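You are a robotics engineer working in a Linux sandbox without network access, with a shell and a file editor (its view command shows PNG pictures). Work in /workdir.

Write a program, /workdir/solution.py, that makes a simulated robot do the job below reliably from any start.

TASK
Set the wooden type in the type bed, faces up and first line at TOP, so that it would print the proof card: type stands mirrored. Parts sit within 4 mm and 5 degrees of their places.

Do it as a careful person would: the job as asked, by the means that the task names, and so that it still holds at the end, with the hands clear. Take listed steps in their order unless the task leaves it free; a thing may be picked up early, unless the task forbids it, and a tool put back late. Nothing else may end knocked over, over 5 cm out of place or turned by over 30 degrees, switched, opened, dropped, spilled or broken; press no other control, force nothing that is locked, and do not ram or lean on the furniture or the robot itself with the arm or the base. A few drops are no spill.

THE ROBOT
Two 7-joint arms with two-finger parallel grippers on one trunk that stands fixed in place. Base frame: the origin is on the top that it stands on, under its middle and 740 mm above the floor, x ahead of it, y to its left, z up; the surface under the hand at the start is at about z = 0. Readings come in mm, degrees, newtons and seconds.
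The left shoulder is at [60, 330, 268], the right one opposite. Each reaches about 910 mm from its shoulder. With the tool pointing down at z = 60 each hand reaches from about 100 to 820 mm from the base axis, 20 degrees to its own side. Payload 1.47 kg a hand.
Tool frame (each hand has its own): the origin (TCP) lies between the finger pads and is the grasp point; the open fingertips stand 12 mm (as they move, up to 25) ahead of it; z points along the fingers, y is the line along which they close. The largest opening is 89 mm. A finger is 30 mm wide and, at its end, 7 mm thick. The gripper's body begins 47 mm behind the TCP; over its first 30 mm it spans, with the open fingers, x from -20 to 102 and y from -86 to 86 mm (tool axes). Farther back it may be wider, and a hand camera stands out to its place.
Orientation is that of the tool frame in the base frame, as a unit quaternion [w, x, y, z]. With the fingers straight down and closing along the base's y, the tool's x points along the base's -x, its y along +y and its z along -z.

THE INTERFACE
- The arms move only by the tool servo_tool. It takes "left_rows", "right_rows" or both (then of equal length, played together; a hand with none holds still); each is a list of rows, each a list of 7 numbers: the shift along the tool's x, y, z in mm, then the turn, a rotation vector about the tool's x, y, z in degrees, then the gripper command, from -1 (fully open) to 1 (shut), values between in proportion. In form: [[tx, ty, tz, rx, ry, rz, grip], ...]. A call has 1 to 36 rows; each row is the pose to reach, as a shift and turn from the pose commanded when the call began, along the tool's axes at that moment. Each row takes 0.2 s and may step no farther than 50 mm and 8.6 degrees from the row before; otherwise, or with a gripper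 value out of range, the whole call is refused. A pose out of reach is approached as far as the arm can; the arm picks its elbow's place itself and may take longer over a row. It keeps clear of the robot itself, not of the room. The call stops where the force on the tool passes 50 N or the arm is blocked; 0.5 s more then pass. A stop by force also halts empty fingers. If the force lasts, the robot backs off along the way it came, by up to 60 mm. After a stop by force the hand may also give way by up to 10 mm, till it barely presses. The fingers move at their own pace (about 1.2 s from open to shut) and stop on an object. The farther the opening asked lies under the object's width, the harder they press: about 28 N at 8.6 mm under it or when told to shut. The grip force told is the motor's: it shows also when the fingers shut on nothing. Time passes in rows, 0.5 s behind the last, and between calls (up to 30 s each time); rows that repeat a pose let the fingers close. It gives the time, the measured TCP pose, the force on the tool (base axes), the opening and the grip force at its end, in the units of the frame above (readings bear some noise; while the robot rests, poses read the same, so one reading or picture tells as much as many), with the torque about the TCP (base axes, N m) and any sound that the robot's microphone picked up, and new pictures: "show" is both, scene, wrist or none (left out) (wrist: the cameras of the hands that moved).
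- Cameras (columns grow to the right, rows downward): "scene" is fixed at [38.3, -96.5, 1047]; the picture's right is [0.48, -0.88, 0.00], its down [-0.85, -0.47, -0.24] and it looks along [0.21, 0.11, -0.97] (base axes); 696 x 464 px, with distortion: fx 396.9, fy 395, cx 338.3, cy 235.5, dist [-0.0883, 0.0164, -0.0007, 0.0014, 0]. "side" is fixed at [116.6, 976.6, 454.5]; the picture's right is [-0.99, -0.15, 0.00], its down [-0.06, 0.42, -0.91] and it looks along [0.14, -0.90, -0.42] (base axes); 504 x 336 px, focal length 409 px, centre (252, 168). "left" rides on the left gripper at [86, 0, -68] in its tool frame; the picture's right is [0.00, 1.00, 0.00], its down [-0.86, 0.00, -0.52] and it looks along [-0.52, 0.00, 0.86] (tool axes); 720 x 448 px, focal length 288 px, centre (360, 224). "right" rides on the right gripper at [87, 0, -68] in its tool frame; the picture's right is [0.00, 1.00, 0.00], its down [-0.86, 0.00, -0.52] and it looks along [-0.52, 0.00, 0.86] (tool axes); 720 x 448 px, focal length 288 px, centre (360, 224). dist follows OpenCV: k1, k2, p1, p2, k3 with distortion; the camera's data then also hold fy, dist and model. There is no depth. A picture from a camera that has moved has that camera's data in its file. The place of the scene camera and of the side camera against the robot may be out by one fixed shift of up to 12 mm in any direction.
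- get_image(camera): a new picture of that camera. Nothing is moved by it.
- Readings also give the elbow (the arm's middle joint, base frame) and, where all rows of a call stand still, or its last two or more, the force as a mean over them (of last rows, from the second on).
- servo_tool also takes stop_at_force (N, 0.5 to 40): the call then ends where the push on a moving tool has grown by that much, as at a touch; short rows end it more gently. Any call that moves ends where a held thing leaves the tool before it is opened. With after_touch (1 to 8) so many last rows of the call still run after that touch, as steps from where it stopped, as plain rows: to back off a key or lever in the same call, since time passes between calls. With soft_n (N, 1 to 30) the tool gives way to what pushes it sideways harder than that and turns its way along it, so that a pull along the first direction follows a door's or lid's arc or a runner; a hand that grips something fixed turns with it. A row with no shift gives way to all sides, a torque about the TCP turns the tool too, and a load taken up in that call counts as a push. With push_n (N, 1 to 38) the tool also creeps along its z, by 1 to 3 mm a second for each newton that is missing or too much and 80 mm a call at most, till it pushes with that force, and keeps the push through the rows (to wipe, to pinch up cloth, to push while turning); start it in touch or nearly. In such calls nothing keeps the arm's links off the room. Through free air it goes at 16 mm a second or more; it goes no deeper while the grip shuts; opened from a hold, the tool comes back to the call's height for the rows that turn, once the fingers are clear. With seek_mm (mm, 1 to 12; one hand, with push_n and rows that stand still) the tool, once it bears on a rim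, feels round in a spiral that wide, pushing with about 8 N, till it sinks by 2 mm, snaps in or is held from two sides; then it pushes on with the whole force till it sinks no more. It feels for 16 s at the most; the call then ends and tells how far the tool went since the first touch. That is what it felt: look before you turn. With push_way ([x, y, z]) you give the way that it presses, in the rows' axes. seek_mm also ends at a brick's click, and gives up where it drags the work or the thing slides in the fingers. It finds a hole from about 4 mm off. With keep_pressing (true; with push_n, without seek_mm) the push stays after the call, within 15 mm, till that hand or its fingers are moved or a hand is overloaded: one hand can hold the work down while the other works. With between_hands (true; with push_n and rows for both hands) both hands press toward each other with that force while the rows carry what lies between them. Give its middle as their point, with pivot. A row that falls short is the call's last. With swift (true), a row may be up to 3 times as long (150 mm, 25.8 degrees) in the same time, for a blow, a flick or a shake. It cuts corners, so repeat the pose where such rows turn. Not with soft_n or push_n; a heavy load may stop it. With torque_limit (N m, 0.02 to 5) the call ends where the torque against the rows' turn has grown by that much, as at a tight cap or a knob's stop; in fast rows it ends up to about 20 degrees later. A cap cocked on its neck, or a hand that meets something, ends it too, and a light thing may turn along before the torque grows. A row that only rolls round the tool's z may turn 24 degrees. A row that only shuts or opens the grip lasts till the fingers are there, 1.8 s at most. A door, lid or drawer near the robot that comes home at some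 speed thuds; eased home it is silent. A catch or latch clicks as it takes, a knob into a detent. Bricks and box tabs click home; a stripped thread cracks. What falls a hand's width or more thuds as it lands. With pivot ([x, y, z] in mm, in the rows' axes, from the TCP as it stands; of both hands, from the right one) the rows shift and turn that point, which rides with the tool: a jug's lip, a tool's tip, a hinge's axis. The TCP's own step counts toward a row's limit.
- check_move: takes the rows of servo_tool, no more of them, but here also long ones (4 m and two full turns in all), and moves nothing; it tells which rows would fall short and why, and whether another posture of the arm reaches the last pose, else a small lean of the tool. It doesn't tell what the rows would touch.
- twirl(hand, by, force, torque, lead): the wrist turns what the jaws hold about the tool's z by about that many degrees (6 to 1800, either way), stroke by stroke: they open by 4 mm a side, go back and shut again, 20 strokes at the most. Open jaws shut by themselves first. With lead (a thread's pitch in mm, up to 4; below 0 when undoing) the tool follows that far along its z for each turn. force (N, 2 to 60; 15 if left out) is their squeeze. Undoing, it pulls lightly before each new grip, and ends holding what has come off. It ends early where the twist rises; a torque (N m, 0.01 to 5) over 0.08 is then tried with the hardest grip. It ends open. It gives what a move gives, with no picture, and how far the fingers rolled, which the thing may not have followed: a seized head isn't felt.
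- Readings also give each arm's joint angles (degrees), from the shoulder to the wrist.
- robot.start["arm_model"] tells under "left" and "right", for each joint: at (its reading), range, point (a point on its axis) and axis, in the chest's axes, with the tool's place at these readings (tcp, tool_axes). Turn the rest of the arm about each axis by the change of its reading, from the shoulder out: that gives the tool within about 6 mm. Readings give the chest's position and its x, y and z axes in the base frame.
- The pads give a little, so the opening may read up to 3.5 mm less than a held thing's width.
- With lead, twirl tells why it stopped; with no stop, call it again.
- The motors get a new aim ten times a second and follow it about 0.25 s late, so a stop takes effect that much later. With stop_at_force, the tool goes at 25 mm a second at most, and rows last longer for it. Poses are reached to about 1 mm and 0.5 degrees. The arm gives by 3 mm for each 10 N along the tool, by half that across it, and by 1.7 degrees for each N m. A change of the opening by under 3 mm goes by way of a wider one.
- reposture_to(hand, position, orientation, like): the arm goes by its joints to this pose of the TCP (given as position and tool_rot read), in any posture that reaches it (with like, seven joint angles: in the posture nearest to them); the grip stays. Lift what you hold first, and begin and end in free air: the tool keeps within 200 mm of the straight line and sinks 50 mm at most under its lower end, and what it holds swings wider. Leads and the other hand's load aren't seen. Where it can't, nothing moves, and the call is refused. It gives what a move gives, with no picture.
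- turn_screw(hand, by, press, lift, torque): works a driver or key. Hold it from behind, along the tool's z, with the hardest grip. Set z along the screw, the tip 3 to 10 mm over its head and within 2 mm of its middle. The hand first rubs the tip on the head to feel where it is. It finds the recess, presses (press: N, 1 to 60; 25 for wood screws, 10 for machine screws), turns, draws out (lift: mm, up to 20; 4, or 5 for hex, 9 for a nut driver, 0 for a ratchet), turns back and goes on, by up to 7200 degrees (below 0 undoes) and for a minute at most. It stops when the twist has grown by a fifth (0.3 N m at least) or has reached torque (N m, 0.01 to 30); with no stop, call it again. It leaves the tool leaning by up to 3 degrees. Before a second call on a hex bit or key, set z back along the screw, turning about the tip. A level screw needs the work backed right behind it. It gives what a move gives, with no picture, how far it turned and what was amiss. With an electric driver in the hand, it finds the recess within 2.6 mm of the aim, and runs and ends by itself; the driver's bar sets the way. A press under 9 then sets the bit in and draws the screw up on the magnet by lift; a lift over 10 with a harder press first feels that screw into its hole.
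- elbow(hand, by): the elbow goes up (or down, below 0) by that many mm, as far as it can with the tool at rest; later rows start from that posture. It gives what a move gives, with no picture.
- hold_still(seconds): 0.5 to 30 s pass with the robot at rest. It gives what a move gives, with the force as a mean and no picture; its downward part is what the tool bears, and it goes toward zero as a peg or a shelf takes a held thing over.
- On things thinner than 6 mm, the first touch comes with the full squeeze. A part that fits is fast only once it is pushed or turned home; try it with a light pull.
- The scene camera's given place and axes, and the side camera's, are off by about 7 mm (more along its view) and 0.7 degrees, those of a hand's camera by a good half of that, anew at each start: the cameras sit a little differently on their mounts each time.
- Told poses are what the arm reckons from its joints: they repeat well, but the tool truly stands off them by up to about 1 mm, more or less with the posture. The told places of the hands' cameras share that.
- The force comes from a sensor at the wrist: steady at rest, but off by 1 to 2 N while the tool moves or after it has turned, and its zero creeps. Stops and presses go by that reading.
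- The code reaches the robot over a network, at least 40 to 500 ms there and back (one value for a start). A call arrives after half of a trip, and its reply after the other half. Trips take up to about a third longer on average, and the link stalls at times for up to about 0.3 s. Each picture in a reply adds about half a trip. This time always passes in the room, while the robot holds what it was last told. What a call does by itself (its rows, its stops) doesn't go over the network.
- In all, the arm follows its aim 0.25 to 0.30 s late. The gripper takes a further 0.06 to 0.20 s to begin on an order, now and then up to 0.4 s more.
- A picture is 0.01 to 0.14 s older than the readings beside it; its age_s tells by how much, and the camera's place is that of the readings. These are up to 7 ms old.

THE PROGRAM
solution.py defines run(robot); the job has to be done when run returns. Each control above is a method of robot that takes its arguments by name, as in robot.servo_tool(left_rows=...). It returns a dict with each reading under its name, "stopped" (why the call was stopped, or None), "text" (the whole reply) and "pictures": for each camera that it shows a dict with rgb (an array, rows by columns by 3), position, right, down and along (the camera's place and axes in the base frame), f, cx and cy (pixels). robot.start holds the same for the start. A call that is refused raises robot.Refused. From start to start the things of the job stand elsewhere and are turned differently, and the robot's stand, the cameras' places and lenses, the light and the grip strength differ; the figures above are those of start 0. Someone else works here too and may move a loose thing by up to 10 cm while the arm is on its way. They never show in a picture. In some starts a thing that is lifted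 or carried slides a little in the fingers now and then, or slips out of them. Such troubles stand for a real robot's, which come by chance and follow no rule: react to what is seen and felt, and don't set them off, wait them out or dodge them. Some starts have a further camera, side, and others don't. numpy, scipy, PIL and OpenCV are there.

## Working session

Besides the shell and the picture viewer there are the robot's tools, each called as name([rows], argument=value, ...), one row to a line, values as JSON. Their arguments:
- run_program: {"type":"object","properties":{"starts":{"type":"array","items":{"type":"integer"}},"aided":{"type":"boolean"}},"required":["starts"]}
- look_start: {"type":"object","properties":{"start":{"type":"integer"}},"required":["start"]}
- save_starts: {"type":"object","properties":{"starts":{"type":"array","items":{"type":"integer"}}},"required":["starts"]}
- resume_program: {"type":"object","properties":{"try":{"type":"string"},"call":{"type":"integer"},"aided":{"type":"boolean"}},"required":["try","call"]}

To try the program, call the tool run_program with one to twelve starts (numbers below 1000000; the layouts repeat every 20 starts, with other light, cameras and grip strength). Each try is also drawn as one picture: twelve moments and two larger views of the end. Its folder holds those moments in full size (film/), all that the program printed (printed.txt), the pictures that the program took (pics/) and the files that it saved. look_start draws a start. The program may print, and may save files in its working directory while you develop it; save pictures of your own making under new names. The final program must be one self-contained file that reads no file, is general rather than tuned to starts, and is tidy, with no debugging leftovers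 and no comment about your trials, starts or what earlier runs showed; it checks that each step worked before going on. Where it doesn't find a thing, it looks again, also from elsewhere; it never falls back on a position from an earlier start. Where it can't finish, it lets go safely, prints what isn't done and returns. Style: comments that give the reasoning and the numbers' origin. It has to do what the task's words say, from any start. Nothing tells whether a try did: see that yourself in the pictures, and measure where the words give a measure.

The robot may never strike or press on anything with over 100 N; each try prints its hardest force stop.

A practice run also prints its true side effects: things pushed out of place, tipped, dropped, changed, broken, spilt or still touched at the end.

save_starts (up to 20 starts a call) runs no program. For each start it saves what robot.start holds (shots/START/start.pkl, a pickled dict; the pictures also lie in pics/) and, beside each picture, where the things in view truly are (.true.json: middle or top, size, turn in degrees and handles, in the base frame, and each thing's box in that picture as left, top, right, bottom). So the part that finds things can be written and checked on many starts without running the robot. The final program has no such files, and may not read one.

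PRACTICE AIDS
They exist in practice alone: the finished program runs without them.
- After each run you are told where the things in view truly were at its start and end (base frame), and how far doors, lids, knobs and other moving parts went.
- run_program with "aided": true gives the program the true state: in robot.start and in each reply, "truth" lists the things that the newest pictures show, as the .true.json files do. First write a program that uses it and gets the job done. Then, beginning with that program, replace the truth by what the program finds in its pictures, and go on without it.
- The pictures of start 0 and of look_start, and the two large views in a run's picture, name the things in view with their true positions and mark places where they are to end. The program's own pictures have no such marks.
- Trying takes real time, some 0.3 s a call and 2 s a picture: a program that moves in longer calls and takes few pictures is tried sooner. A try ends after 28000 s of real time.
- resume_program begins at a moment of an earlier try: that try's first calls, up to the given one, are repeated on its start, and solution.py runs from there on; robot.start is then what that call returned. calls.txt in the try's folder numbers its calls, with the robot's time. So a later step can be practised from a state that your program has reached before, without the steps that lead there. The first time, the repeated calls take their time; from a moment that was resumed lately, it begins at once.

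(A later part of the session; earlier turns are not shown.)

View /workdir/out/z.png

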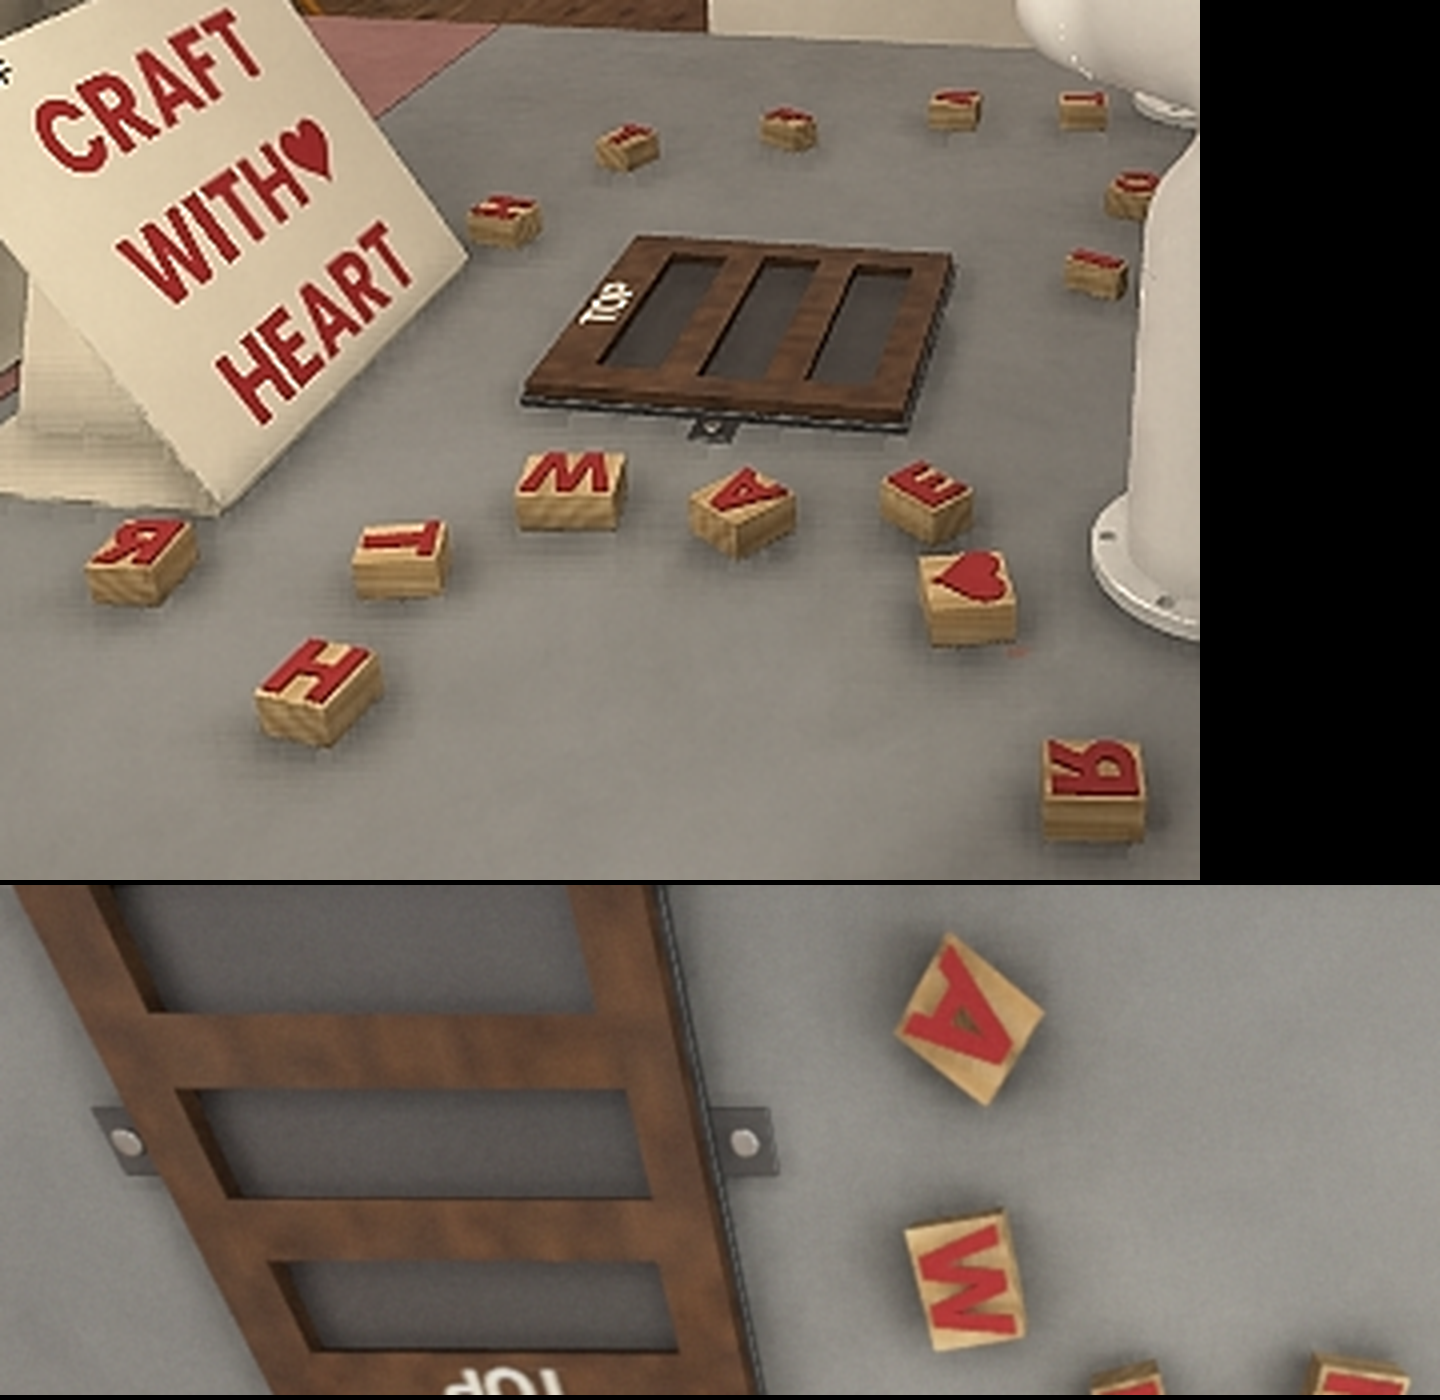

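View /workdir/runs/002_start16/pics/000_scene.png

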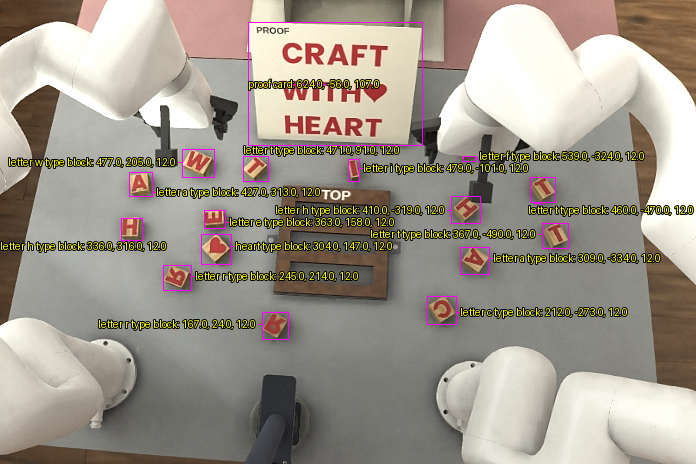

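```bash
cd /workdir; cat > dev/common.py <<'E'
import numpy as np, cv2, pickle, json, glob
def load(s): return pickle.load(open(f'/workdir/shots/{s}/start.pkl','rb'))
def truth(s):
    T={}
    for f in sorted(glob.glob(f'/workdir/shots/{s}/pics/*.true.json')):
        for t in json.load(open(f))['things']:
            T[(t['name'],tuple(t['centre']))]=t
    return list(T.values())
def project(p,P):
    P=np.asarray(P,float)-np.asarray(p['position'])
    x=P@np.asarray(p['right']);y=P@np.asarray(p['down']);z=P@np.asarray(p['along'])
    x=x/z;y=y/z
    if 'dist' in p:
        k1,k2,p1,p2,k3=p['dist'];r2=x*x+y*y
        k=1+k1*r2+k2*r2**2+k3*r2**3
        x,y=x*k+2*p1*x*y+p2*(r2+2*x*x),y*k+p1*(r2+2*y*y)+2*p2*x*y
    return np.stack([p['f']*x+p['cx'],p.get('fy',p['f'])*y+p['cy']],-1)
def ortho(p,c,half,z,res):
    n=int(2*half/res)
    g=(np.arange(n)-(n-1)/2)*res
    X=c[0]-g[:,None]+0*g[None,:];Y=c[1]-g[None,:]+0*g[:,None]
    uv=project(p,np.stack([X,Y,0*X+z],-1)).astype(np.float32)-0.5
    return cv2.remap(p['rgb'],uv[...,0],uv[...,1],cv2.INTER_CUBIC)
E
cd dev; python3 -c "
from common import *
from PIL import Image
d=load(16)
a=ortho(d['pictures']['scene'],(340,-60),175,12,0.5)
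d=load(0)
b=ortho(d['pictures']['left'],(350,130),175,12,0.5)
Image.fromarray(np.hstack([a,b])).save('../out/z.png')"; ls ../runs/*
```

```text
pics
```

View /workdir/out/z.png

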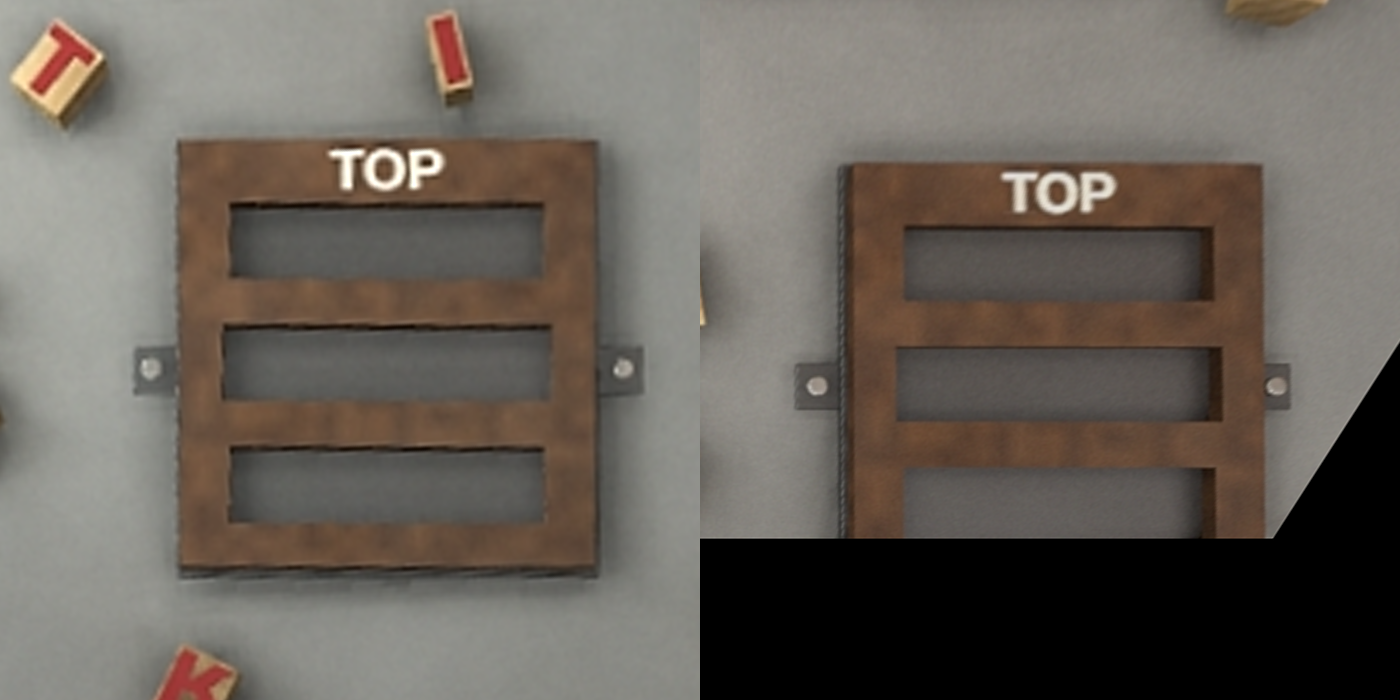

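```bash
cd /workdir; cat > dev/base.py <<'E'
import numpy as np, pickle, time
from scipy.spatial.transform import Rotation as Rot
def quat(q): return Rot.from_quat([q[1],q[2],q[3],q[0]]).as_matrix()
def down(yaw,pitch=0,roll=0):
    # yaw: direction of tool x (camera side) in base
    return Rot.from_euler('z',yaw-180,degrees=True).as_matrix()@np.diag([-1.,1,-1])@Rot.from_euler('yx',[pitch,roll],degrees=True).as_matrix()
class X:
    def __init__(s,robot):
        s.r=robot; s.last=robot.start; s.g={'left':-1,'right':-1}; s.log=[]
    def pose(s,h): return np.array(s.last[h+'_position']),quat(s.last[h+'_tool_rot'])
    def rows(s,h,p,R,g=None,step=40,hold=0,ang=8):
        p0,R0=s.pose(h)
        if R is None: R=R0
        d=R0.T@(np.array(p,float)-p0); w=np.degrees(Rot.from_matrix(R0.T@R).as_rotvec())
        n=int(max(1,np.ceil(np.linalg.norm(d)/step),np.ceil(np.linalg.norm(w)/ang)))
        if g is not None: s.g[h]=g
        rows=[[*map(float,d*k/n),*map(float,w*k/n),float(s.g[h])] for k in range(1,n+1)]
        return rows+rows[-1:]*hold
    def go(s,h,p,R=None,g=None,step=40,hold=0,tag=None,**kw):
        if R is None: R=s.pose(h)[1]
        rows=s.rows(h,p,R,g,step,hold)
        t=time.time()
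        s.last=s.r.servo_tool(**{h+'_rows':rows},**kw)
        p1,R1=s.pose(h); L=s.last
        print(f"go {h} n={len(rows)} t={L['clock']} rt={time.time()-t:.1f} pos={p1} err={np.round(p1-p,2)} rerr={np.round(np.degrees(Rot.from_matrix(R1@R.T).as_rotvec()),2)} F={L[h+'_contact_force']} w={L[h+'_width']} gf={L[h+'_grasp_force']} stop={L['stopped']}")
        if tag: s.pic(h,tag)
        return s.last
    def pic(s,c,tag):
        r=s.r.get_image(camera=c)
        s.log.append(dict(tag=tag,cam=c,pic=r['pictures'][c],state={k:v for k,v in s.last.items() if k not in('pictures','arm_model')},reply={k:v for k,v in r.items() if k!='pictures'}))
        return r
    def save(s): pickle.dump(s.log,open('log.pkl','wb'))
E
cat dev/base.py > solution.py; cat >> solution.py <<'E'
def run(robot):
    x=X(robot)
    try:
        r=x.go('right',(330,-480,300),down(180))
        print(r['text'])
        B=np.array([338,-78,0.])
        r=x.pic('scene','scene'); print(r.keys(), r['text']); print({k:v for k,v in r['pictures']['scene'].items() if k!='rgb'})
        x.go('left',(330,100,250),down(180))
        print(robot.check_move(left_rows=[[0,0,0,0,0,90,-1],[0,0,0,0,0,180,-1],[0,0,0,0,0,-90,-1],[-900,0,0,0,0,0,-1]]))
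        for yaw in (180,135,90,45,0,-45,-90):
            for z,pitch,off in ((150,0,0),(110,25,-60),(60,0,0)):
                a=np.radians(yaw)
                x.go('left',B+[off*np.cos(a),off*np.sin(a),z],down(yaw,pitch),tag='bed')
            print(x.last['left_joint angles'],x.last['left_elbow'])
        print({k:v for k,v in x.log[-1]['pic'].items() if k!='rgb'})
        for g in (-0.5,-0.2,0,0.1,0.2,0.5,1):
            x.go('left',B+[0,0,60],down(-90),g=g,tag='grip')
        for d in ((0,0),(30,0),(0,93),(-135,0)):
            x.go('left',B+[*d,48],down(-90))
            r=x.go('left',B+[*d,18],down(-90),step=1,stop_at_force=3)
            print(r['text'] if d==(0,0) else '')
            r=robot.hold_still(seconds=0.5); print(r['left_position'],r['left_contact_force'])
            x.go('left',B+[*d,48],down(-90))
    finally:
        x.save()
E
```

```text
(no output)
```

run_program(starts=[16], aided=true)

```text
start 16: the program crashed; ended at 51 s after 62 calls; force stops 0; side effects: none; picture: runs/003_start16/film.png
truly, at the start (base frame, mm): letter c type block middle [212.0, -273.0, 12.0], turned -56.0 degrees; letter r type block middle [167.0, 24.0, 12.0], turned 64.0 degrees; letter a type block middle [309.0, -334.0, 12.0], turned 147.0 degrees; letter f type block middle [539.0, -324.0, 12.0], turned -74.0 degrees; letter t type block middle [471.0, 91.0, 12.0], turned -128.0 degrees; letter w type block middle [477.0, 205.0, 12.0], turned -111.0 degrees; letter i type block middle [479.0, -101.0, 12.0], turned -75.0 degrees; letter t type block middle [460.0, -470.0, 12.0], turned -58.0 degrees; letter h type block middle [336.0, 316.0, 12.0], turned -84.0 degrees; heart type block middle [304.0, 147.0, 12.0], turned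 -133.0 degrees; letter h type block middle [410.0, -319.0, 12.0], turned -136.0 degrees; letter e type block middle [363.0, 158.0, 12.0], turned -171.0 degrees; letter a type block middle [427.0, 313.0, 12.0], turned -76.0 degrees; letter r type block middle [245.0, 214.0, 12.0], turned 162.0 degrees; letter t type block middle [367.0, -490.0, 12.0], turned -65.0 degrees; proof card middle [624.0, -56.0, 107.0], turned -89.0 degrees
truly, at the end (base frame, mm): letter c type block middle [212.0, -273.0, 12.0], turned -56.0 degrees; letter r type block middle [167.0, 24.0, 12.0], turned 64.0 degrees; letter a type block middle [309.0, -334.0, 12.0], turned 147.0 degrees; letter f type block middle [539.0, -324.0, 12.0], turned -74.0 degrees; letter t type block middle [471.0, 91.0, 12.0], turned -128.0 degrees; letter w type block middle [477.0, 205.0, 12.0], turned -111.0 degrees; letter i type block middle [479.0, -101.0, 12.0], turned -75.0 degrees; letter t type block middle [460.0, -470.0, 12.0], turned -58.0 degrees; letter h type block middle [336.0, 316.0, 12.0], turned -84.0 degrees; heart type block middle [304.0, 147.0, 12.0], turned -133.0 degrees; letter h type block middle [410.0, -319.0, 12.0], turned -136.0 degrees; letter e type block middle [363.0, 158.0, 12.0], turned -171.0 degrees; letter a type block middle [427.0, 313.0, 12.0], turned -76.0 degrees; letter r type block middle [245.0, 214.0, 12.0], turned 162.0 degrees; letter t type block middle [367.0, -490.0, 12.0], turned -65.0 degrees; proof card middle [624.0, -56.0, 107.0], turned -89.0 degrees
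 1.2] w=88.8 gf=0.0 stop=None
go left n=22 t=37.4 rt=1.0 pos=[337.7 -78.9  76.1] err=[-0.3 -0.9 16.1] rerr=[-1.2000e-01 -6.1000e-01  1.7108e+02] F=[-1.1, 0.2, 1.2] w=88.8 gf=0.0 stop=None
[-11.6, 93.7, 100.1, 115.2, -89.0, 101.1, -175.5] [356.8, 339.2, 257.9]
{'position': array([350.3,   5.3, 144.9]), 'right': array([ 9.879e-01, -1.551e-01, -2.000e-04]), 'down': array([-0.1331, -0.8483,  0.5125]), 'along': array([-0.0797, -0.5063, -0.8587]), 'f': 288.5, 'cx': 360.0, 'cy': 224.0, 'age_s': 0.101}
go left n=22 t=39.1 rt=1.2 pos=[337.6 -78.9  76.1] err=[-0.4 -0.9 16.1] rerr=[-1.2000e-01 -6.1000e-01  1.7108e+02] F=[-1.0, 0.2, 1.1] w=66.8 gf=0.1 stop=None
go left n=22 t=40.8 rt=1.9 pos=[337.6 -78.9  76. ] err=[-0.4 -0.9 16. ] rerr=[-1.2000e-01 -6.1000e-01  1.7108e+02] F=[-0.9, 0.3, 1.1] w=52.8 gf=0.0 stop=None
go left n=22 t=42.5 rt=1.3 pos=[337.6 -78.9  76. ] err=[-0.4 -0.9 16. ] rerr=[-1.2000e-01 -6.1000e-01  1.7108e+02] F=[-1.0, 0.1, 1.1] w=44.8 gf=0.0 stop=None
go left n=22 t=44.2 rt=1.4 pos=[337.6 -78.9  75.9] err=[-0.4 -0.9 15.9] rerr=[-1.2000e-01 -6.1000e-01  1.7108e+02] F=[-1.0, 0.0, 1.1] w=40.0 gf=0.2 stop=None
go left n=22 t=46.0 rt=1.2 pos=[337.7 -79.1  76.8] err=[-0.3 -1.1 16.8] rerr=[-1.2000e-01 -6.1000e-01  1.7108e+02] F=[-1.0, 0.3, 1.0] w=36.0 gf=0.0 stop=None
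go left n=22 t=47.6 rt=1.2 pos=[337.7 -79.1  76.7] err=[-0.3 -1.1 16.7] rerr=[ 1.2000e-01 -6.1000e-01  1.7108e+02] F=[-1.1, 0.2, 1.1] w=22.0 gf=0.1 stop=None
go left n=22 t=49.4 rt=1.3 pos=[337.7 -79.1  76.7] err=[-0.3 -1.1 16.7] rerr=[ 1.2000e-01 -6.1000e-01  1.7108e+02] F=[-1.0, 0.2, 1.1] w=0.0 gf=17.7 stop=None
go left n=22 t=50.5 rt=1.2 pos=[337.7 -79.1  76.7] err=[-0.3 -1.1 28.7] rerr=[ 1.2000e-01 -6.1000e-01  1.7108e+02] F=[-1.0, 0.3, 1.1] w=0.0 gf=18.0 stop=None
Traceback (most recent call last):
  File "solution.py", line 52, in run
    r=x.go('left',B+[*d,18],down(-90),step=1,stop_at_force=3)
  File "solution.py", line 23, in go
    s.last=s.r.servo_tool(**{h+'_rows':rows},**kw)
           ~~~~~~~~~~~~~~^^^^^^^^^^^^^^^^^^^^^^^^^
Refused: the rows must be a list of 1 to 36 entries
```

```bash
cd /workdir/runs/003_start16; ls; cut -c1-700 printed.txt | head -62; head -5 calls.txt | cut -c1-300
```

```text
calls.txt
film
film.png
log.pkl
pics
printed.txt
solution.py
go right n=6 t=2.6 rt=2.4 pos=[ 331.1 -479.1  300.2] err=[1.1 0.9 0.2] rerr=[-0.11 -0.11  0.  ] F=[0.2, 0.2, -0.1] w=88.8 gf=0.1 stop=None
clock: 2.6
left_position: [435.0, 158.6, 246.1]
left_tool_rot: [0.0, 0.0, 1.0, 0.0]
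left_contact_force: [-0.1, 0.1, 0.2]
left_ft_torque: [-0.01, -0.02, 0.0]
left_width: 88.8
left_grasp_force: 0.1
left_joint angles: [39.2, -11.9, -13.6, 126.3, -3.1, 65.4, -152.9]
left_elbow: [60.1, 345.9, 565.1]
right_position: [331.1, -479.1, 300.2]
right_tool_rot: [0.001, 0.0, 1.0, -0.001]
right_contact_force: [0.2, 0.2, -0.1]
right_ft_torque: [-0.03, 0.04, -0.01]
right_width: 88.8
right_grasp_force: 0.1
right_joint angles: [53.0, -66.7, -46.6, 130.9, -43.2, 102.6, -161.3]
right_elbow: [-63.1, -557.0, 416.9]
right joints allow a turn about the tool's z of: [360.0, -50.0]
chest position: [-0.0, 0.1, 267.9]
chest axes: [[1.0, 0.0, 0.0], [0.0, 1.0, 0.0], [0.0, 0.0, 1.0]]
dict_keys(['stopped', 'text', 'taken', 'truth', 'pictures']) taken
{'position': array([  10.1, -106.6, 1064.4]), 'right': array([ 0.0566, -0.9984,  0.    ]), 'down': array([-0.9506, -0.0539, -0.3058]), 'along': array([ 0.3053,  0.0173, -0.9521]), 'f': 580.5, 'cx': 338.3, 'cy': 235.5, 'fy': 577.7, 'dist': array([-0.0883,  0.0164, -0.0007,  0.0014,  0.    ]), 'model': 'radial', 'age_s': 0.082}
go left n=4 t=4.4 rt=1.4 pos=[329.2 100.3 250.2] err=[-0.8  0.3  0.2] rerr=[ 0.11 -0.11  0.  ] F=[0.0, 0.1, 0.2] w=88.8 gf=0.1 stop=None
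{'stopped': None, 'text': 'left hand would fall short: row 2, 3, 4 (row 2: joint 1, 2, 7 at its end (1 is at the shoulder); short by 2.0 mm and 71.0 degrees; no clear posture reaches the last pose from here)', 'left hand would fall short': 'row 2, 3, 4 (row 2: joint 1, 2, 7 at its end (1 is at the shoulder); short by 2.0 mm and 71.0 degrees; no clear posture reaches the last pose from here)', 'truth': [{'name': 'letter c type block', 'centre': [212.0, -273.0, 12.0], 'size': [33.0, 37.0, 23.0], 'yaw': -56.0, 'tilt': 0, 'foot_top_z': [0.0, 23.0]}, {'name': 'letter r type block', 'centre': [167.0, 24.0, 12.0], 'size': [31.0, 37.0, 23.0], 'yaw': 64.0, 'tilt': 0, 'foot_top_z': [0.0, 23.0]}, {'nam
go left n=6 t=7.3 rt=2.0 pos=[338.1 -78.2 150.5] err=[ 0.1 -0.2  0.5] rerr=[0. 0. 0.] F=[-0.1, -0.1, 0.1] w=88.8 gf=0.0 stop=None
go left n=4 t=9.1 rt=1.5 pos=[397.9 -78.2 110.3] err=[-0.1 -0.2  0.3] rerr=[-0.27  0.18 -0.17] F=[0.4, -0.5, 0.1] w=88.8 gf=0.1 stop=None
go left n=4 t=10.8 rt=1.6 pos=[340.1 -77.2  60.6] err=[2.1 0.8 0.6] rerr=[0.11 0.11 0.34] F=[0.5, 0.2, 0.3] w=88.8 gf=0.0 stop=None
[52.0, 19.1, 3.5, 122.5, -1.8, 38.5, -122.9] [147.0, 212.8, 528.0]
go left n=6 t=13.8 rt=2.0 pos=[336.2 -79.  148. ] err=[-1.8 -1.  -2. ] rerr=[ 0.23 -0.34 -0.03] F=[-0.5, 0.4, 0.8] w=88.8 gf=0.0 stop=None
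go left n=4 t=15.6 rt=1.7 pos=[ 380.7 -120.4  110.6] err=[0.27 0.03 0.6 ] rerr=[-0.36  0.27  0.06] F=[-0.4, -0.5, 0.9] w=88.8 gf=0.0 stop=None
go left n=4 t=17.3 rt=1.0 pos=[337.7 -77.9  60.4] err=[-0.3  0.1  0.4] rerr=[ 0.04  0.11 -0.03] F=[-0.6, 0.1, 0.5] w=88.8 gf=0.0 stop=None
[47.7, 19.1, 8.2, 122.7, -4.4, 38.4, -166.2] [151.9, 218.0, 527.9]
go left n=6 t=19.6 rt=1.5 pos=[338.1 -78.3 149.3] err=[ 0.1 -0.3 -0.7] rerr=[-0.08 -0.41 -0.32] F=[-0.6, 0.5, 0.8] w=88.8 gf=0.0 stop=None
go left n=4 t=21.4 rt=1.3 pos=[ 337.7 -137.2  110.6] err=[-0.3  0.8  0.6] rerr=[0.24 0.2  0.21] F=[-0.6, -0.2, 0.8] w=88.8 gf=0.2 stop=None
go left n=4 t=23.1 rt=1.1 pos=[338.1 -78.5  59.5] err=[ 0.1 -0.5 -0.5] rerr=[ 0.08  0.08 -0.  ] F=[-0.6, 0.3, 0.9] w=88.8 gf=0.1 stop=None
[-13.4, 76.6, 88.4, 116.1, -78.5, 82.9, -168.2] [350.3, 344.8, 334.0]
go left n=6 t=24.5 rt=1.2 pos=[337.6 -78.1  76.1] err=[ -0.4  -0.1 -73.9] rerr=[-0.15  0.06 36.56] F=[-1.1, 0.3, 0.8] w=88.8 gf=0.1 stop=None
go left n=6 t=25.7 rt=0.8 pos=[337.5 -79.   76.2] err=[ 41.93  41.43 -33.8 ] rerr=[-22.39  11.5   35.53] F=[-1.0, 0.4, 0.9] w=88.8 gf=0.1 stop=None
go left n=5 t=26.9 rt=0.8 pos=[337.7 -78.9  76.1] err=[-0.3 -0.9 16.1] rerr=[ 0.35 -0.23 36.08] F=[-0.9, 0.4, 1.0] w=88.8 gf=0.0 stop=None
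[-11.6, 93.7, 100.1, 115.2, -89.0, 101.1, -175.5] [356.8, 339.2, 257.9]
go left n=11 t=28.1 rt=0.8 pos=[337.7 -78.9  76.1] err=[ -0.3  -0.9 -73.9] rerr=[ 0.25 -0.37 81.08] F=[-1.0, 0.3, 1.1] w=88.8 gf=0.2 stop=None
go left n=11 t=29.2 rt=0.9 pos=[337.7 -78.9  76.1] err=[ 59.7  -0.9 -33.9] rerr=[-17.42  20.29  79.73] F=[-1.0, 0.3, 1.1] w=88.8 gf=0.1 stop=None
go left n=11 t=30.4 rt=0.9 pos=[337.7 -78.9  76.1] err=[-0.3 -0.9 16.1] rerr=[ 0.25 -0.37 81.08] F=[-1.1, 0.3, 1.1] w=88.8 gf=0.0 stop=None
[-11.6, 93.7, 100.1, 115.2, -89.0, 101.1, -175.5] [356.8, 339.2, 257.9]
go left n=16 t=31.5 rt=0.8 pos=[337.7 -78.9  76.1] err=[ -0.3  -0.9 -73.9] rerr=[ 1.0000e-01 -5.0000e-01  1.2608e+02] F=[-1.0, 0.2, 1.1] w=88.8 gf=0.1 stop=None
go left n=16 t=32.7 rt=0.9 pos=[337.7 -78.9  76.1] err=[ 42.13 -43.33 -33.9 ] rerr=[ -9.43  28.76 123.75] F=[-1.0, 0.3, 1.1] w=88.8 gf=0.0 stop=None
go left n=16 t=33.9 rt=1.1 pos=[337.7 -78.9  76.1] err=[-0.3 -0.9 16.1] rerr=[ 1.0000e-01 -5.0000e-01  1.2608e+02] F=[-1.0, 0.3, 1.1] w=88.8 gf=0.1 stop=None
[-11.6, 93.7, 100.1, 115.2, -89.0, 101.1, -175.5] [356.8, 339.2, 257.9]
go left n=22 t=35.1 rt=1.2 pos=[337.7 -78.9  76.1] err=[ -0.3  -0.9 -73.9] rerr=[-1.2000e-01 -6.1000e-01  1.7108e+02] F=[-1.1, 0.2, 1.2] w=88.8 gf=0.0 stop=None
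go left n=22 t=36.2 rt=1.2 pos=[337.7 -78.9  76.1] err=[ -0.3 -60.9 -33.9] rerr=[  2.77  36.47 167.32] F=[-1.0, 0.2, 1.2] w=88.8 gf=0.0 stop=None
go left n=22 t=37.4 rt=1.0 pos=[337.7 -78.9  76.1] err=[-0.3 -0.9 16.1] rerr=[-1.2000e-01 -6.1000e-01  1.7108e+02] F=[-1.1, 0.2, 1.2] w=88.8 gf=0.0 stop=None
[-11.6, 93.7, 100.1, 115.2, -89.0, 101.1, -175.5] [356.8, 339.2, 257.9]
{'position': array([350.3,   5.3, 144.9]), 'right': array([ 9.879e-01, -1.551e-01, -2.000e-04]), 'down': array([-0.1331, -0.8483,  0.5125]), 'along': array([-0.0797, -0.5063, -0.8587]), 'f': 288.5, 'cx': 360.0, 'cy': 224.0, 'age_s': 0.101}
go left n=22 t=39.1 rt=1.2 pos=[337.6 -78.9  76.1] err=[-0.4 -0.9 16.1] rerr=[-1.2000e-01 -6.1000e-01  1.7108e+02] F=[-1.0, 0.2, 1.1] w=66.8 gf=0.1 stop=None
go left n=22 t=40.8 rt=1.9 pos=[337.6 -78.9  76. ] err=[-0.4 -0.9 16. ] rerr=[-1.2000e-01 -6.1000e-01  1.7108e+02] F=[-0.9, 0.3, 1.1] w=52.8 gf=0.0 stop=None
go left n=22 t=42.5 rt=1.3 pos=[337.6 -78.9  76. ] err=[-0.4 -0.9 16. ] rerr=[-1.2000e-01 -6.1000e-01  1.7108e+02] F=[-1.0, 0.1, 1.1] w=44.8 gf=0.0 stop=None
go left n=22 t=44.2 rt=1.4 pos=[337.6 -78.9  75.9] err=[-0.4 -0.9 15.9] rerr=[-1.2000e-01 -6.1000e-01  1.7108e+02] F=[-1.0, 0.0, 1.1] w=40.0 gf=0.2 stop=None
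go left n=22 t=46.0 rt=1.2 pos=[337.7 -79.1  76.8] err=[-0.3 -1.1 16.8] rerr=[-1.2000e-01 -6.1000e-01  1.7108e+02] F=[-1.0, 0.3, 1.0] w=36.0 gf=0.0 stop=None
go left n=22 t=47.6 rt=1.2 pos=[337.7 -79.1  76.7] err=[-0.3 -1.1 16.7] rerr=[ 1.2000e-01 -6.1000e-01  1.7108e+02] F=[-1.1, 0.2, 1.1] w=22.0 gf=0.1 stop=None
go left n=22 t=49.4 rt=1.3 pos=[337.7 -79.1  76.7] err=[-0.3 -1.1 16.7] rerr=[ 1.2000e-01 -6.1000e-01  1.7108e+02] F=[-1.0, 0.2, 1.1] w=0.0 gf=17.7 stop=None
go left n=22 t=50.5 rt=1.2 pos=[337.7 -79.1  76.7] err=[-0.3 -1.1 28.7] rerr=[ 1.2000e-01 -6.1000e-01  1.7108e+02] F=[-1.0, 0.3, 1.1] w=0.0 gf=18.0 stop=None
1 2.6 s servo_tool
2 2.8 s get_image
3 4.4 s servo_tool
4 4.6 s check_move
5 7.3 s servo_tool
```

View /workdir/runs/003_start16/film.png

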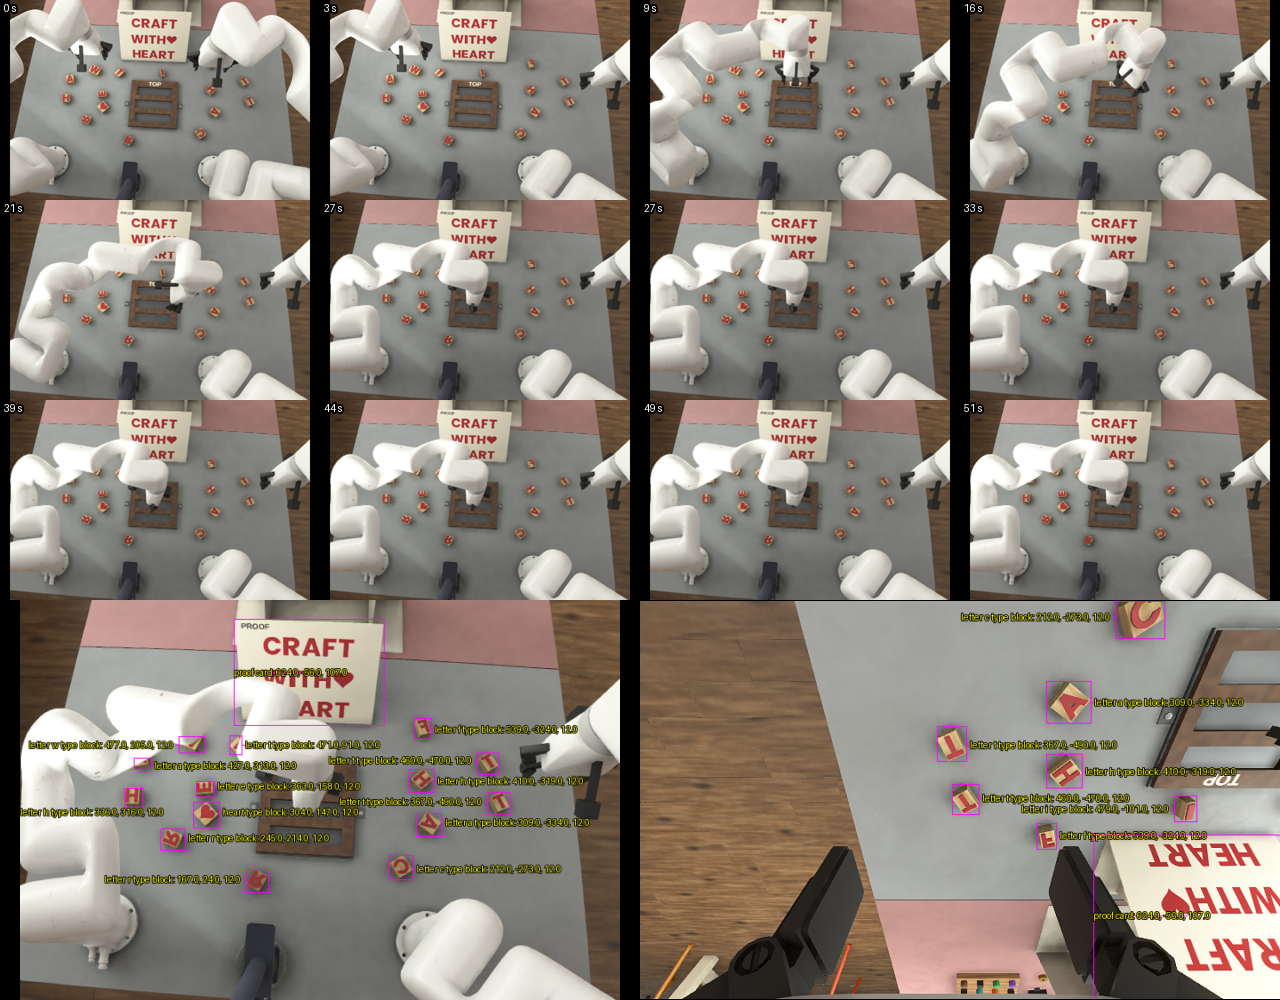

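```bash
cd /workdir/dev; python3 -c "
from common import *
L=[]
for s in range(20):
    T=truth(s); card=[t for t in T if 'card' in t['name']][0]; B=[t for t in T if 'block' in t['name']]
    a=np.radians(card['yaw']); ex=np.array([np.cos(a),np.sin(a)]); ey=np.array([-np.sin(a),np.cos(a)])
    for t in B:
        c=np.array(t['centre'][:2]); d=c-card['centre'][:2]
        dc=np.hypot(max(abs(d@ex)-150,0),max(abs(d@ey)-81.5,0))
        nn=min(np.linalg.norm(c-u['centre'][:2]) for u in B if u is not t)
        L.append((s,t['name'][:8],*c,t['yaw'],round(np.linalg.norm(c-(60,330))),round(np.linalg.norm(c-(60,-330))),round(np.linalg.norm(c)),round(dc),round(nn),round(d@ex),round(d@ey)))
f=lambda l:' '.join(map(str,l))
print('near base');[print(f(l)) for l in sorted(L,key=lambda l:min(l[5:7]))[:32]]
print('far');[print(f(l)) for l in sorted(L,key=lambda l:-min(l[5:7]))[:3]]
print('mast');[print(f(l)) for l in sorted(L,key=lambda l:l[7])[:8]]
print('card');[print(f(l)) for l in sorted(L,key=lambda l:l[8])[:16]]
print('nn');[print(f(l)) for l in sorted(L,key=lambda l:l[9])[:8]]
from PIL import Image
log=pickle.load(open('../runs/003_start16/log.pkl','rb'))
P=[l['pic']['rgb'] for l in log]
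Image.fromarray(np.vstack([np.hstack([P[1],P[2]]),np.hstack([P[9],P[-5]])])).save('../out/z.png')
"
```

```text
near base
12 letter t 3.0 -421.0 119.0 753 107 421 516 239 240 -589
4 letter c 116.0 -233.0 -173.0 566 112 260 474 109 374 -499
5 letter t 122.0 -236.0 -49.0 569 113 266 452 127 279 -514
7 letter c 97.0 223.0 142.0 113 554 243 379 76 36 -461
9 letter t 153.0 -394.0 -127.0 730 113 423 362 88 195 -441
8 letter w 159.0 272.0 -40.0 115 610 315 382 161 -202 -460
7 letter t 159.0 267.0 -45.0 117 605 311 360 76 -38 -442
0 letter t 162.0 -270.0 96.0 609 118 315 504 103 480 -463
6 letter t 179.0 -358.0 -47.0 698 122 400 338 121 283 -392
12 heart ty 164.0 260.0 -58.0 125 599 307 387 115 -421 -358
0 heart ty 175.0 388.0 106.0 129 727 426 370 79 -178 -450
14 letter a 150.0 234.0 164.0 132 571 278 360 116 -316 -401
4 letter h 157.0 422.0 124.0 134 758 450 366 119 -278 -424
18 letter i 192.0 -359.0 -141.0 702 135 407 437 134 432 -415
12 letter c 84.0 -196.0 -60.0 527 136 213 404 65 24 -485
10 letter h 194.0 295.0 87.0 138 639 353 329 83 -171 -410
1 letter t 95.0 -195.0 17.0 526 139 217 454 129 344 -492
7 letter t 196.0 364.0 -82.0 140 707 413 394 85 -136 -476
19 letter h 149.0 219.0 -161.0 142 556 265 350 84 -153 -432
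9 letter i 203.0 -321.0 127.0 667 143 380 310 88 122 -391
0 letter e 204.0 315.0 52.0 145 661 375 340 79 -105 -421
11 heart ty 198.0 386.0 -168.0 149 729 434 311 144 -374 -296
1 letter w 217.0 318.0 -152.0 157 667 385 308 151 -173 -388
15 letter c 184.0 -233.0 179.0 576 157 297 330 113 105 -411
6 letter h 190.0 -238.0 -89.0 583 159 305 315 78 162 -396
11 letter i 58.0 -170.0 140.0 500 160 180 476 159 136 -558
15 letter h 180.0 -436.0 -152.0 775 160 472 366 116 308 -412
3 letter h 218.0 300.0 105.0 161 650 371 303 117 -297 -347
13 letter i 167.0 -209.0 -179.0 550 162 268 333 123 345 -351
16 letter c 212.0 -273.0 -56.0 622 162 346 340 115 210 -416
19 letter a 114.0 -484.0 -22.0 816 163 497 499 192 550 -381
13 letter a 187.0 225.0 -47.0 165 569 293 340 100 -83 -422
far
9 letter r 580.0 16.0 -43.0 607 625 580 65 99 -215 -14
4 letter t 600.0 -77.0 39.0 676 596 605 94 213 244 -8
7 letter e 629.0 224.0 -77.0 579 794 668 157 97 -307 -54
mast
19 heart ty 87.0 41.0 -38.0 290 372 96 390 175 32 -472
5 letter r 83.0 59.0 41.0 272 390 102 456 162 -17 -538
3 letter t 43.0 -103.0 -28.0 433 228 112 454 236 99 -536
17 letter w 115.0 2.0 -27.0 333 337 115 415 72 -93 -496
8 letter h 112.0 -30.0 102.0 364 304 116 367 89 103 -448
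7 letter f 98.0 70.0 -4.0 263 402 120 280 88 152 -362
12 letter h 127.0 5.0 83.0 332 342 127 341 143 -171 -421
11 letter t 127.0 -27.0 -16.0 363 310 130 377 79 12 -458
card
4 letter e 470.0 215.0 -10.0 426 682 517 41 169 -54 -122
17 letter f 472.0 -196.0 -10.0 668 433 511 42 70 73 -123
15 letter e 473.0 -131.0 0.0 619 458 491 43 98 -2 -124
0 letter h 536.0 15.0 78.0 571 588 536 46 153 195 -89
15 letter t 467.0 -229.0 -56.0 691 419 520 47 98 96 -128
9 letter e 484.0 -9.0 126.0 543 532 484 49 99 -190 -110
14 letter t 457.0 158.0 81.0 433 629 484 49 107 -188 -112
18 letter r 484.0 81.0 78.0 492 591 491 49 163 -13 -130
9 letter t 462.0 -136.0 -96.0 615 446 482 50 129 -63 -132
5 letter t 491.0 17.0 -121.0 533 553 491 51 177 46 -133
4 heart ty 543.0 367.0 -149.0 484 848 655 52 148 -202 -41
5 letter t 479.0 194.0 126.0 441 671 517 54 95 -131 -135
10 heart ty 551.0 334.0 99.0 491 826 644 54 131 -204 -52
0 letter r 552.0 415.0 -176.0 499 893 691 55 118 -205 -73
15 letter t 463.0 -17.0 -21.0 532 510 463 55 90 -116 -136
2 letter t 476.0 -189.0 -54.0 665 439 512 56 93 146 -137
nn
10 letter r 162.0 100.0 108.0 252 442 190 364 57 23 -445
10 letter e 173.0 44.0 -86.0 308 391 179 354 57 79 -435
16 heart ty 304.0 147.0 -133.0 305 536 338 242 60 -209 -316
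16 letter e 363.0 158.0 -171.0 348 574 396 189 60 -219 -257
17 letter i 458.0 -68.0 9.0 563 476 463 67 60 -53 -148
17 letter e 462.0 -8.0 6.0 525 515 462 68 60 -113 -149
9 letter w 339.0 48.0 9.0 397 470 342 199 61 -247 -255
9 letter h 346.0 -13.0 110.0 447 427 346 170 61 -186 -248
```

View /workdir/out/z.png

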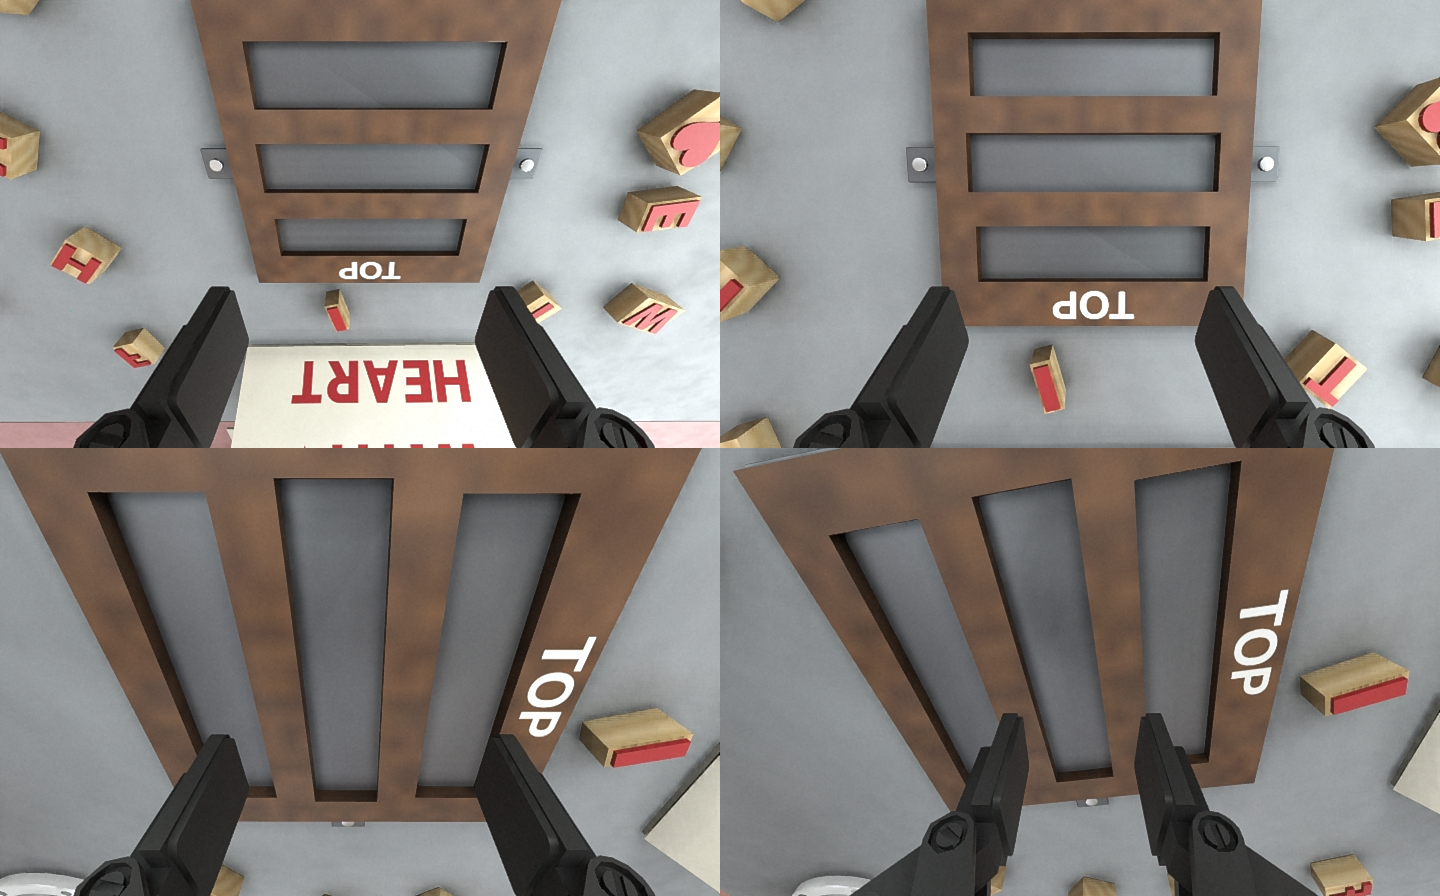

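```bash
cd /workdir/dev; cat > k0.py <<'E'
from common import *
from scipy.spatial.transform import Rotation as Rot
np.set_printoptions(suppress=True,precision=2,linewidth=150)
for s in (0,5):
  for h in ('left','right'):
    m=load(s)['arm_model'][h]
    R=np.eye(3);t=np.zeros(3)
    print(s,h)
    for a,p,ax in zip(m['at'],m['point'],m['axis']):
        p=np.array(p);ax=np.array(ax);ax/=np.linalg.norm(ax)
        print('  ',R@p+t,R@ax)
        Q=Rot.from_rotvec(-np.radians(a)*ax).as_matrix()
        t=t+R@(p-Q@p);R=R@Q
    print('  tcp',R@m['tcp']+t,(R@np.array(m['tool_axes']).T).T.ravel())
E
python3 k0.py
```

```text
0 left
   [ 60. 330.   0.] [ 0.  0. -1.]
   [ 60. 330.   0.] [0. 1. 0.]
   [ 60.   330.02 293.02] [ 0.  0. -1.]
   [112.54 329.97 293.  ] [0. 1. 0.]
   [ 35.01 329.98 635.49] [ 0. -0. -1.]
   [ 35.01 329.98 635.49] [ 0.  1. -0.]
   [-41.   329.97 732.48] [ 0. -0. -1.]
  tcp [-41.1  329.91 882.28] [-1.  0. -0. -0. -1.  0. -0.  0.  1.]
0 right
   [  60. -330.    0.] [0. 0. 1.]
   [  60. -330.    0.] [-0.  1.  0.]
   [  59.94 -330.01  293.06] [-0.  0.  1.]
   [ 112.53 -330.01  293.05] [0. 1. 0.]
   [  35.02 -330.02  635.52] [ 0. -0.  1.]
   [  35.02 -330.02  635.52] [0. 1. 0.]
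   [ -40.96 -330.08  732.59] [ 0. -0.  1.]
  tcp [ -40.98 -330.18  882.39] [-1.  0.  0. -0. -1. -0.  0. -0.  1.]
5 left
   [ 60. 330.   0.] [ 0.  0. -1.]
   [ 60. 330.   0.] [-0.  1.  0.]
   [ 60.03 330.01 293.03] [ 0. -0. -1.]
   [112.49 330.03 293.03] [-0.  1.  0.]
   [ 34.97 330.05 635.56] [ 0. -0. -1.]
   [ 34.97 330.05 635.56] [-0.  1. -0.]
   [-41.04 330.05 732.54] [ 0. -0. -1.]
  tcp [-41.13 330.03 882.34] [-1. -0. -0.  0. -1.  0. -0.  0.  1.]
5 right
   [  60. -330.    0.] [0. 0. 1.]
   [  60. -330.    0.] [-0.  1.  0.]
   [  60.02 -329.95  293.05] [0. 0. 1.]
   [ 112.55 -329.99  293.07] [ 0.  1. -0.]
   [  35.14 -330.    635.61] [0. 0. 1.]
   [  35.14 -330.    635.61] [ 0.  1. -0.]
   [ -40.84 -329.99  732.61] [-0.  0.  1.]
  tcp [ -40.86 -329.97  882.41] [-1.  0. -0. -0. -1.  0. -0.  0.  1.]
```

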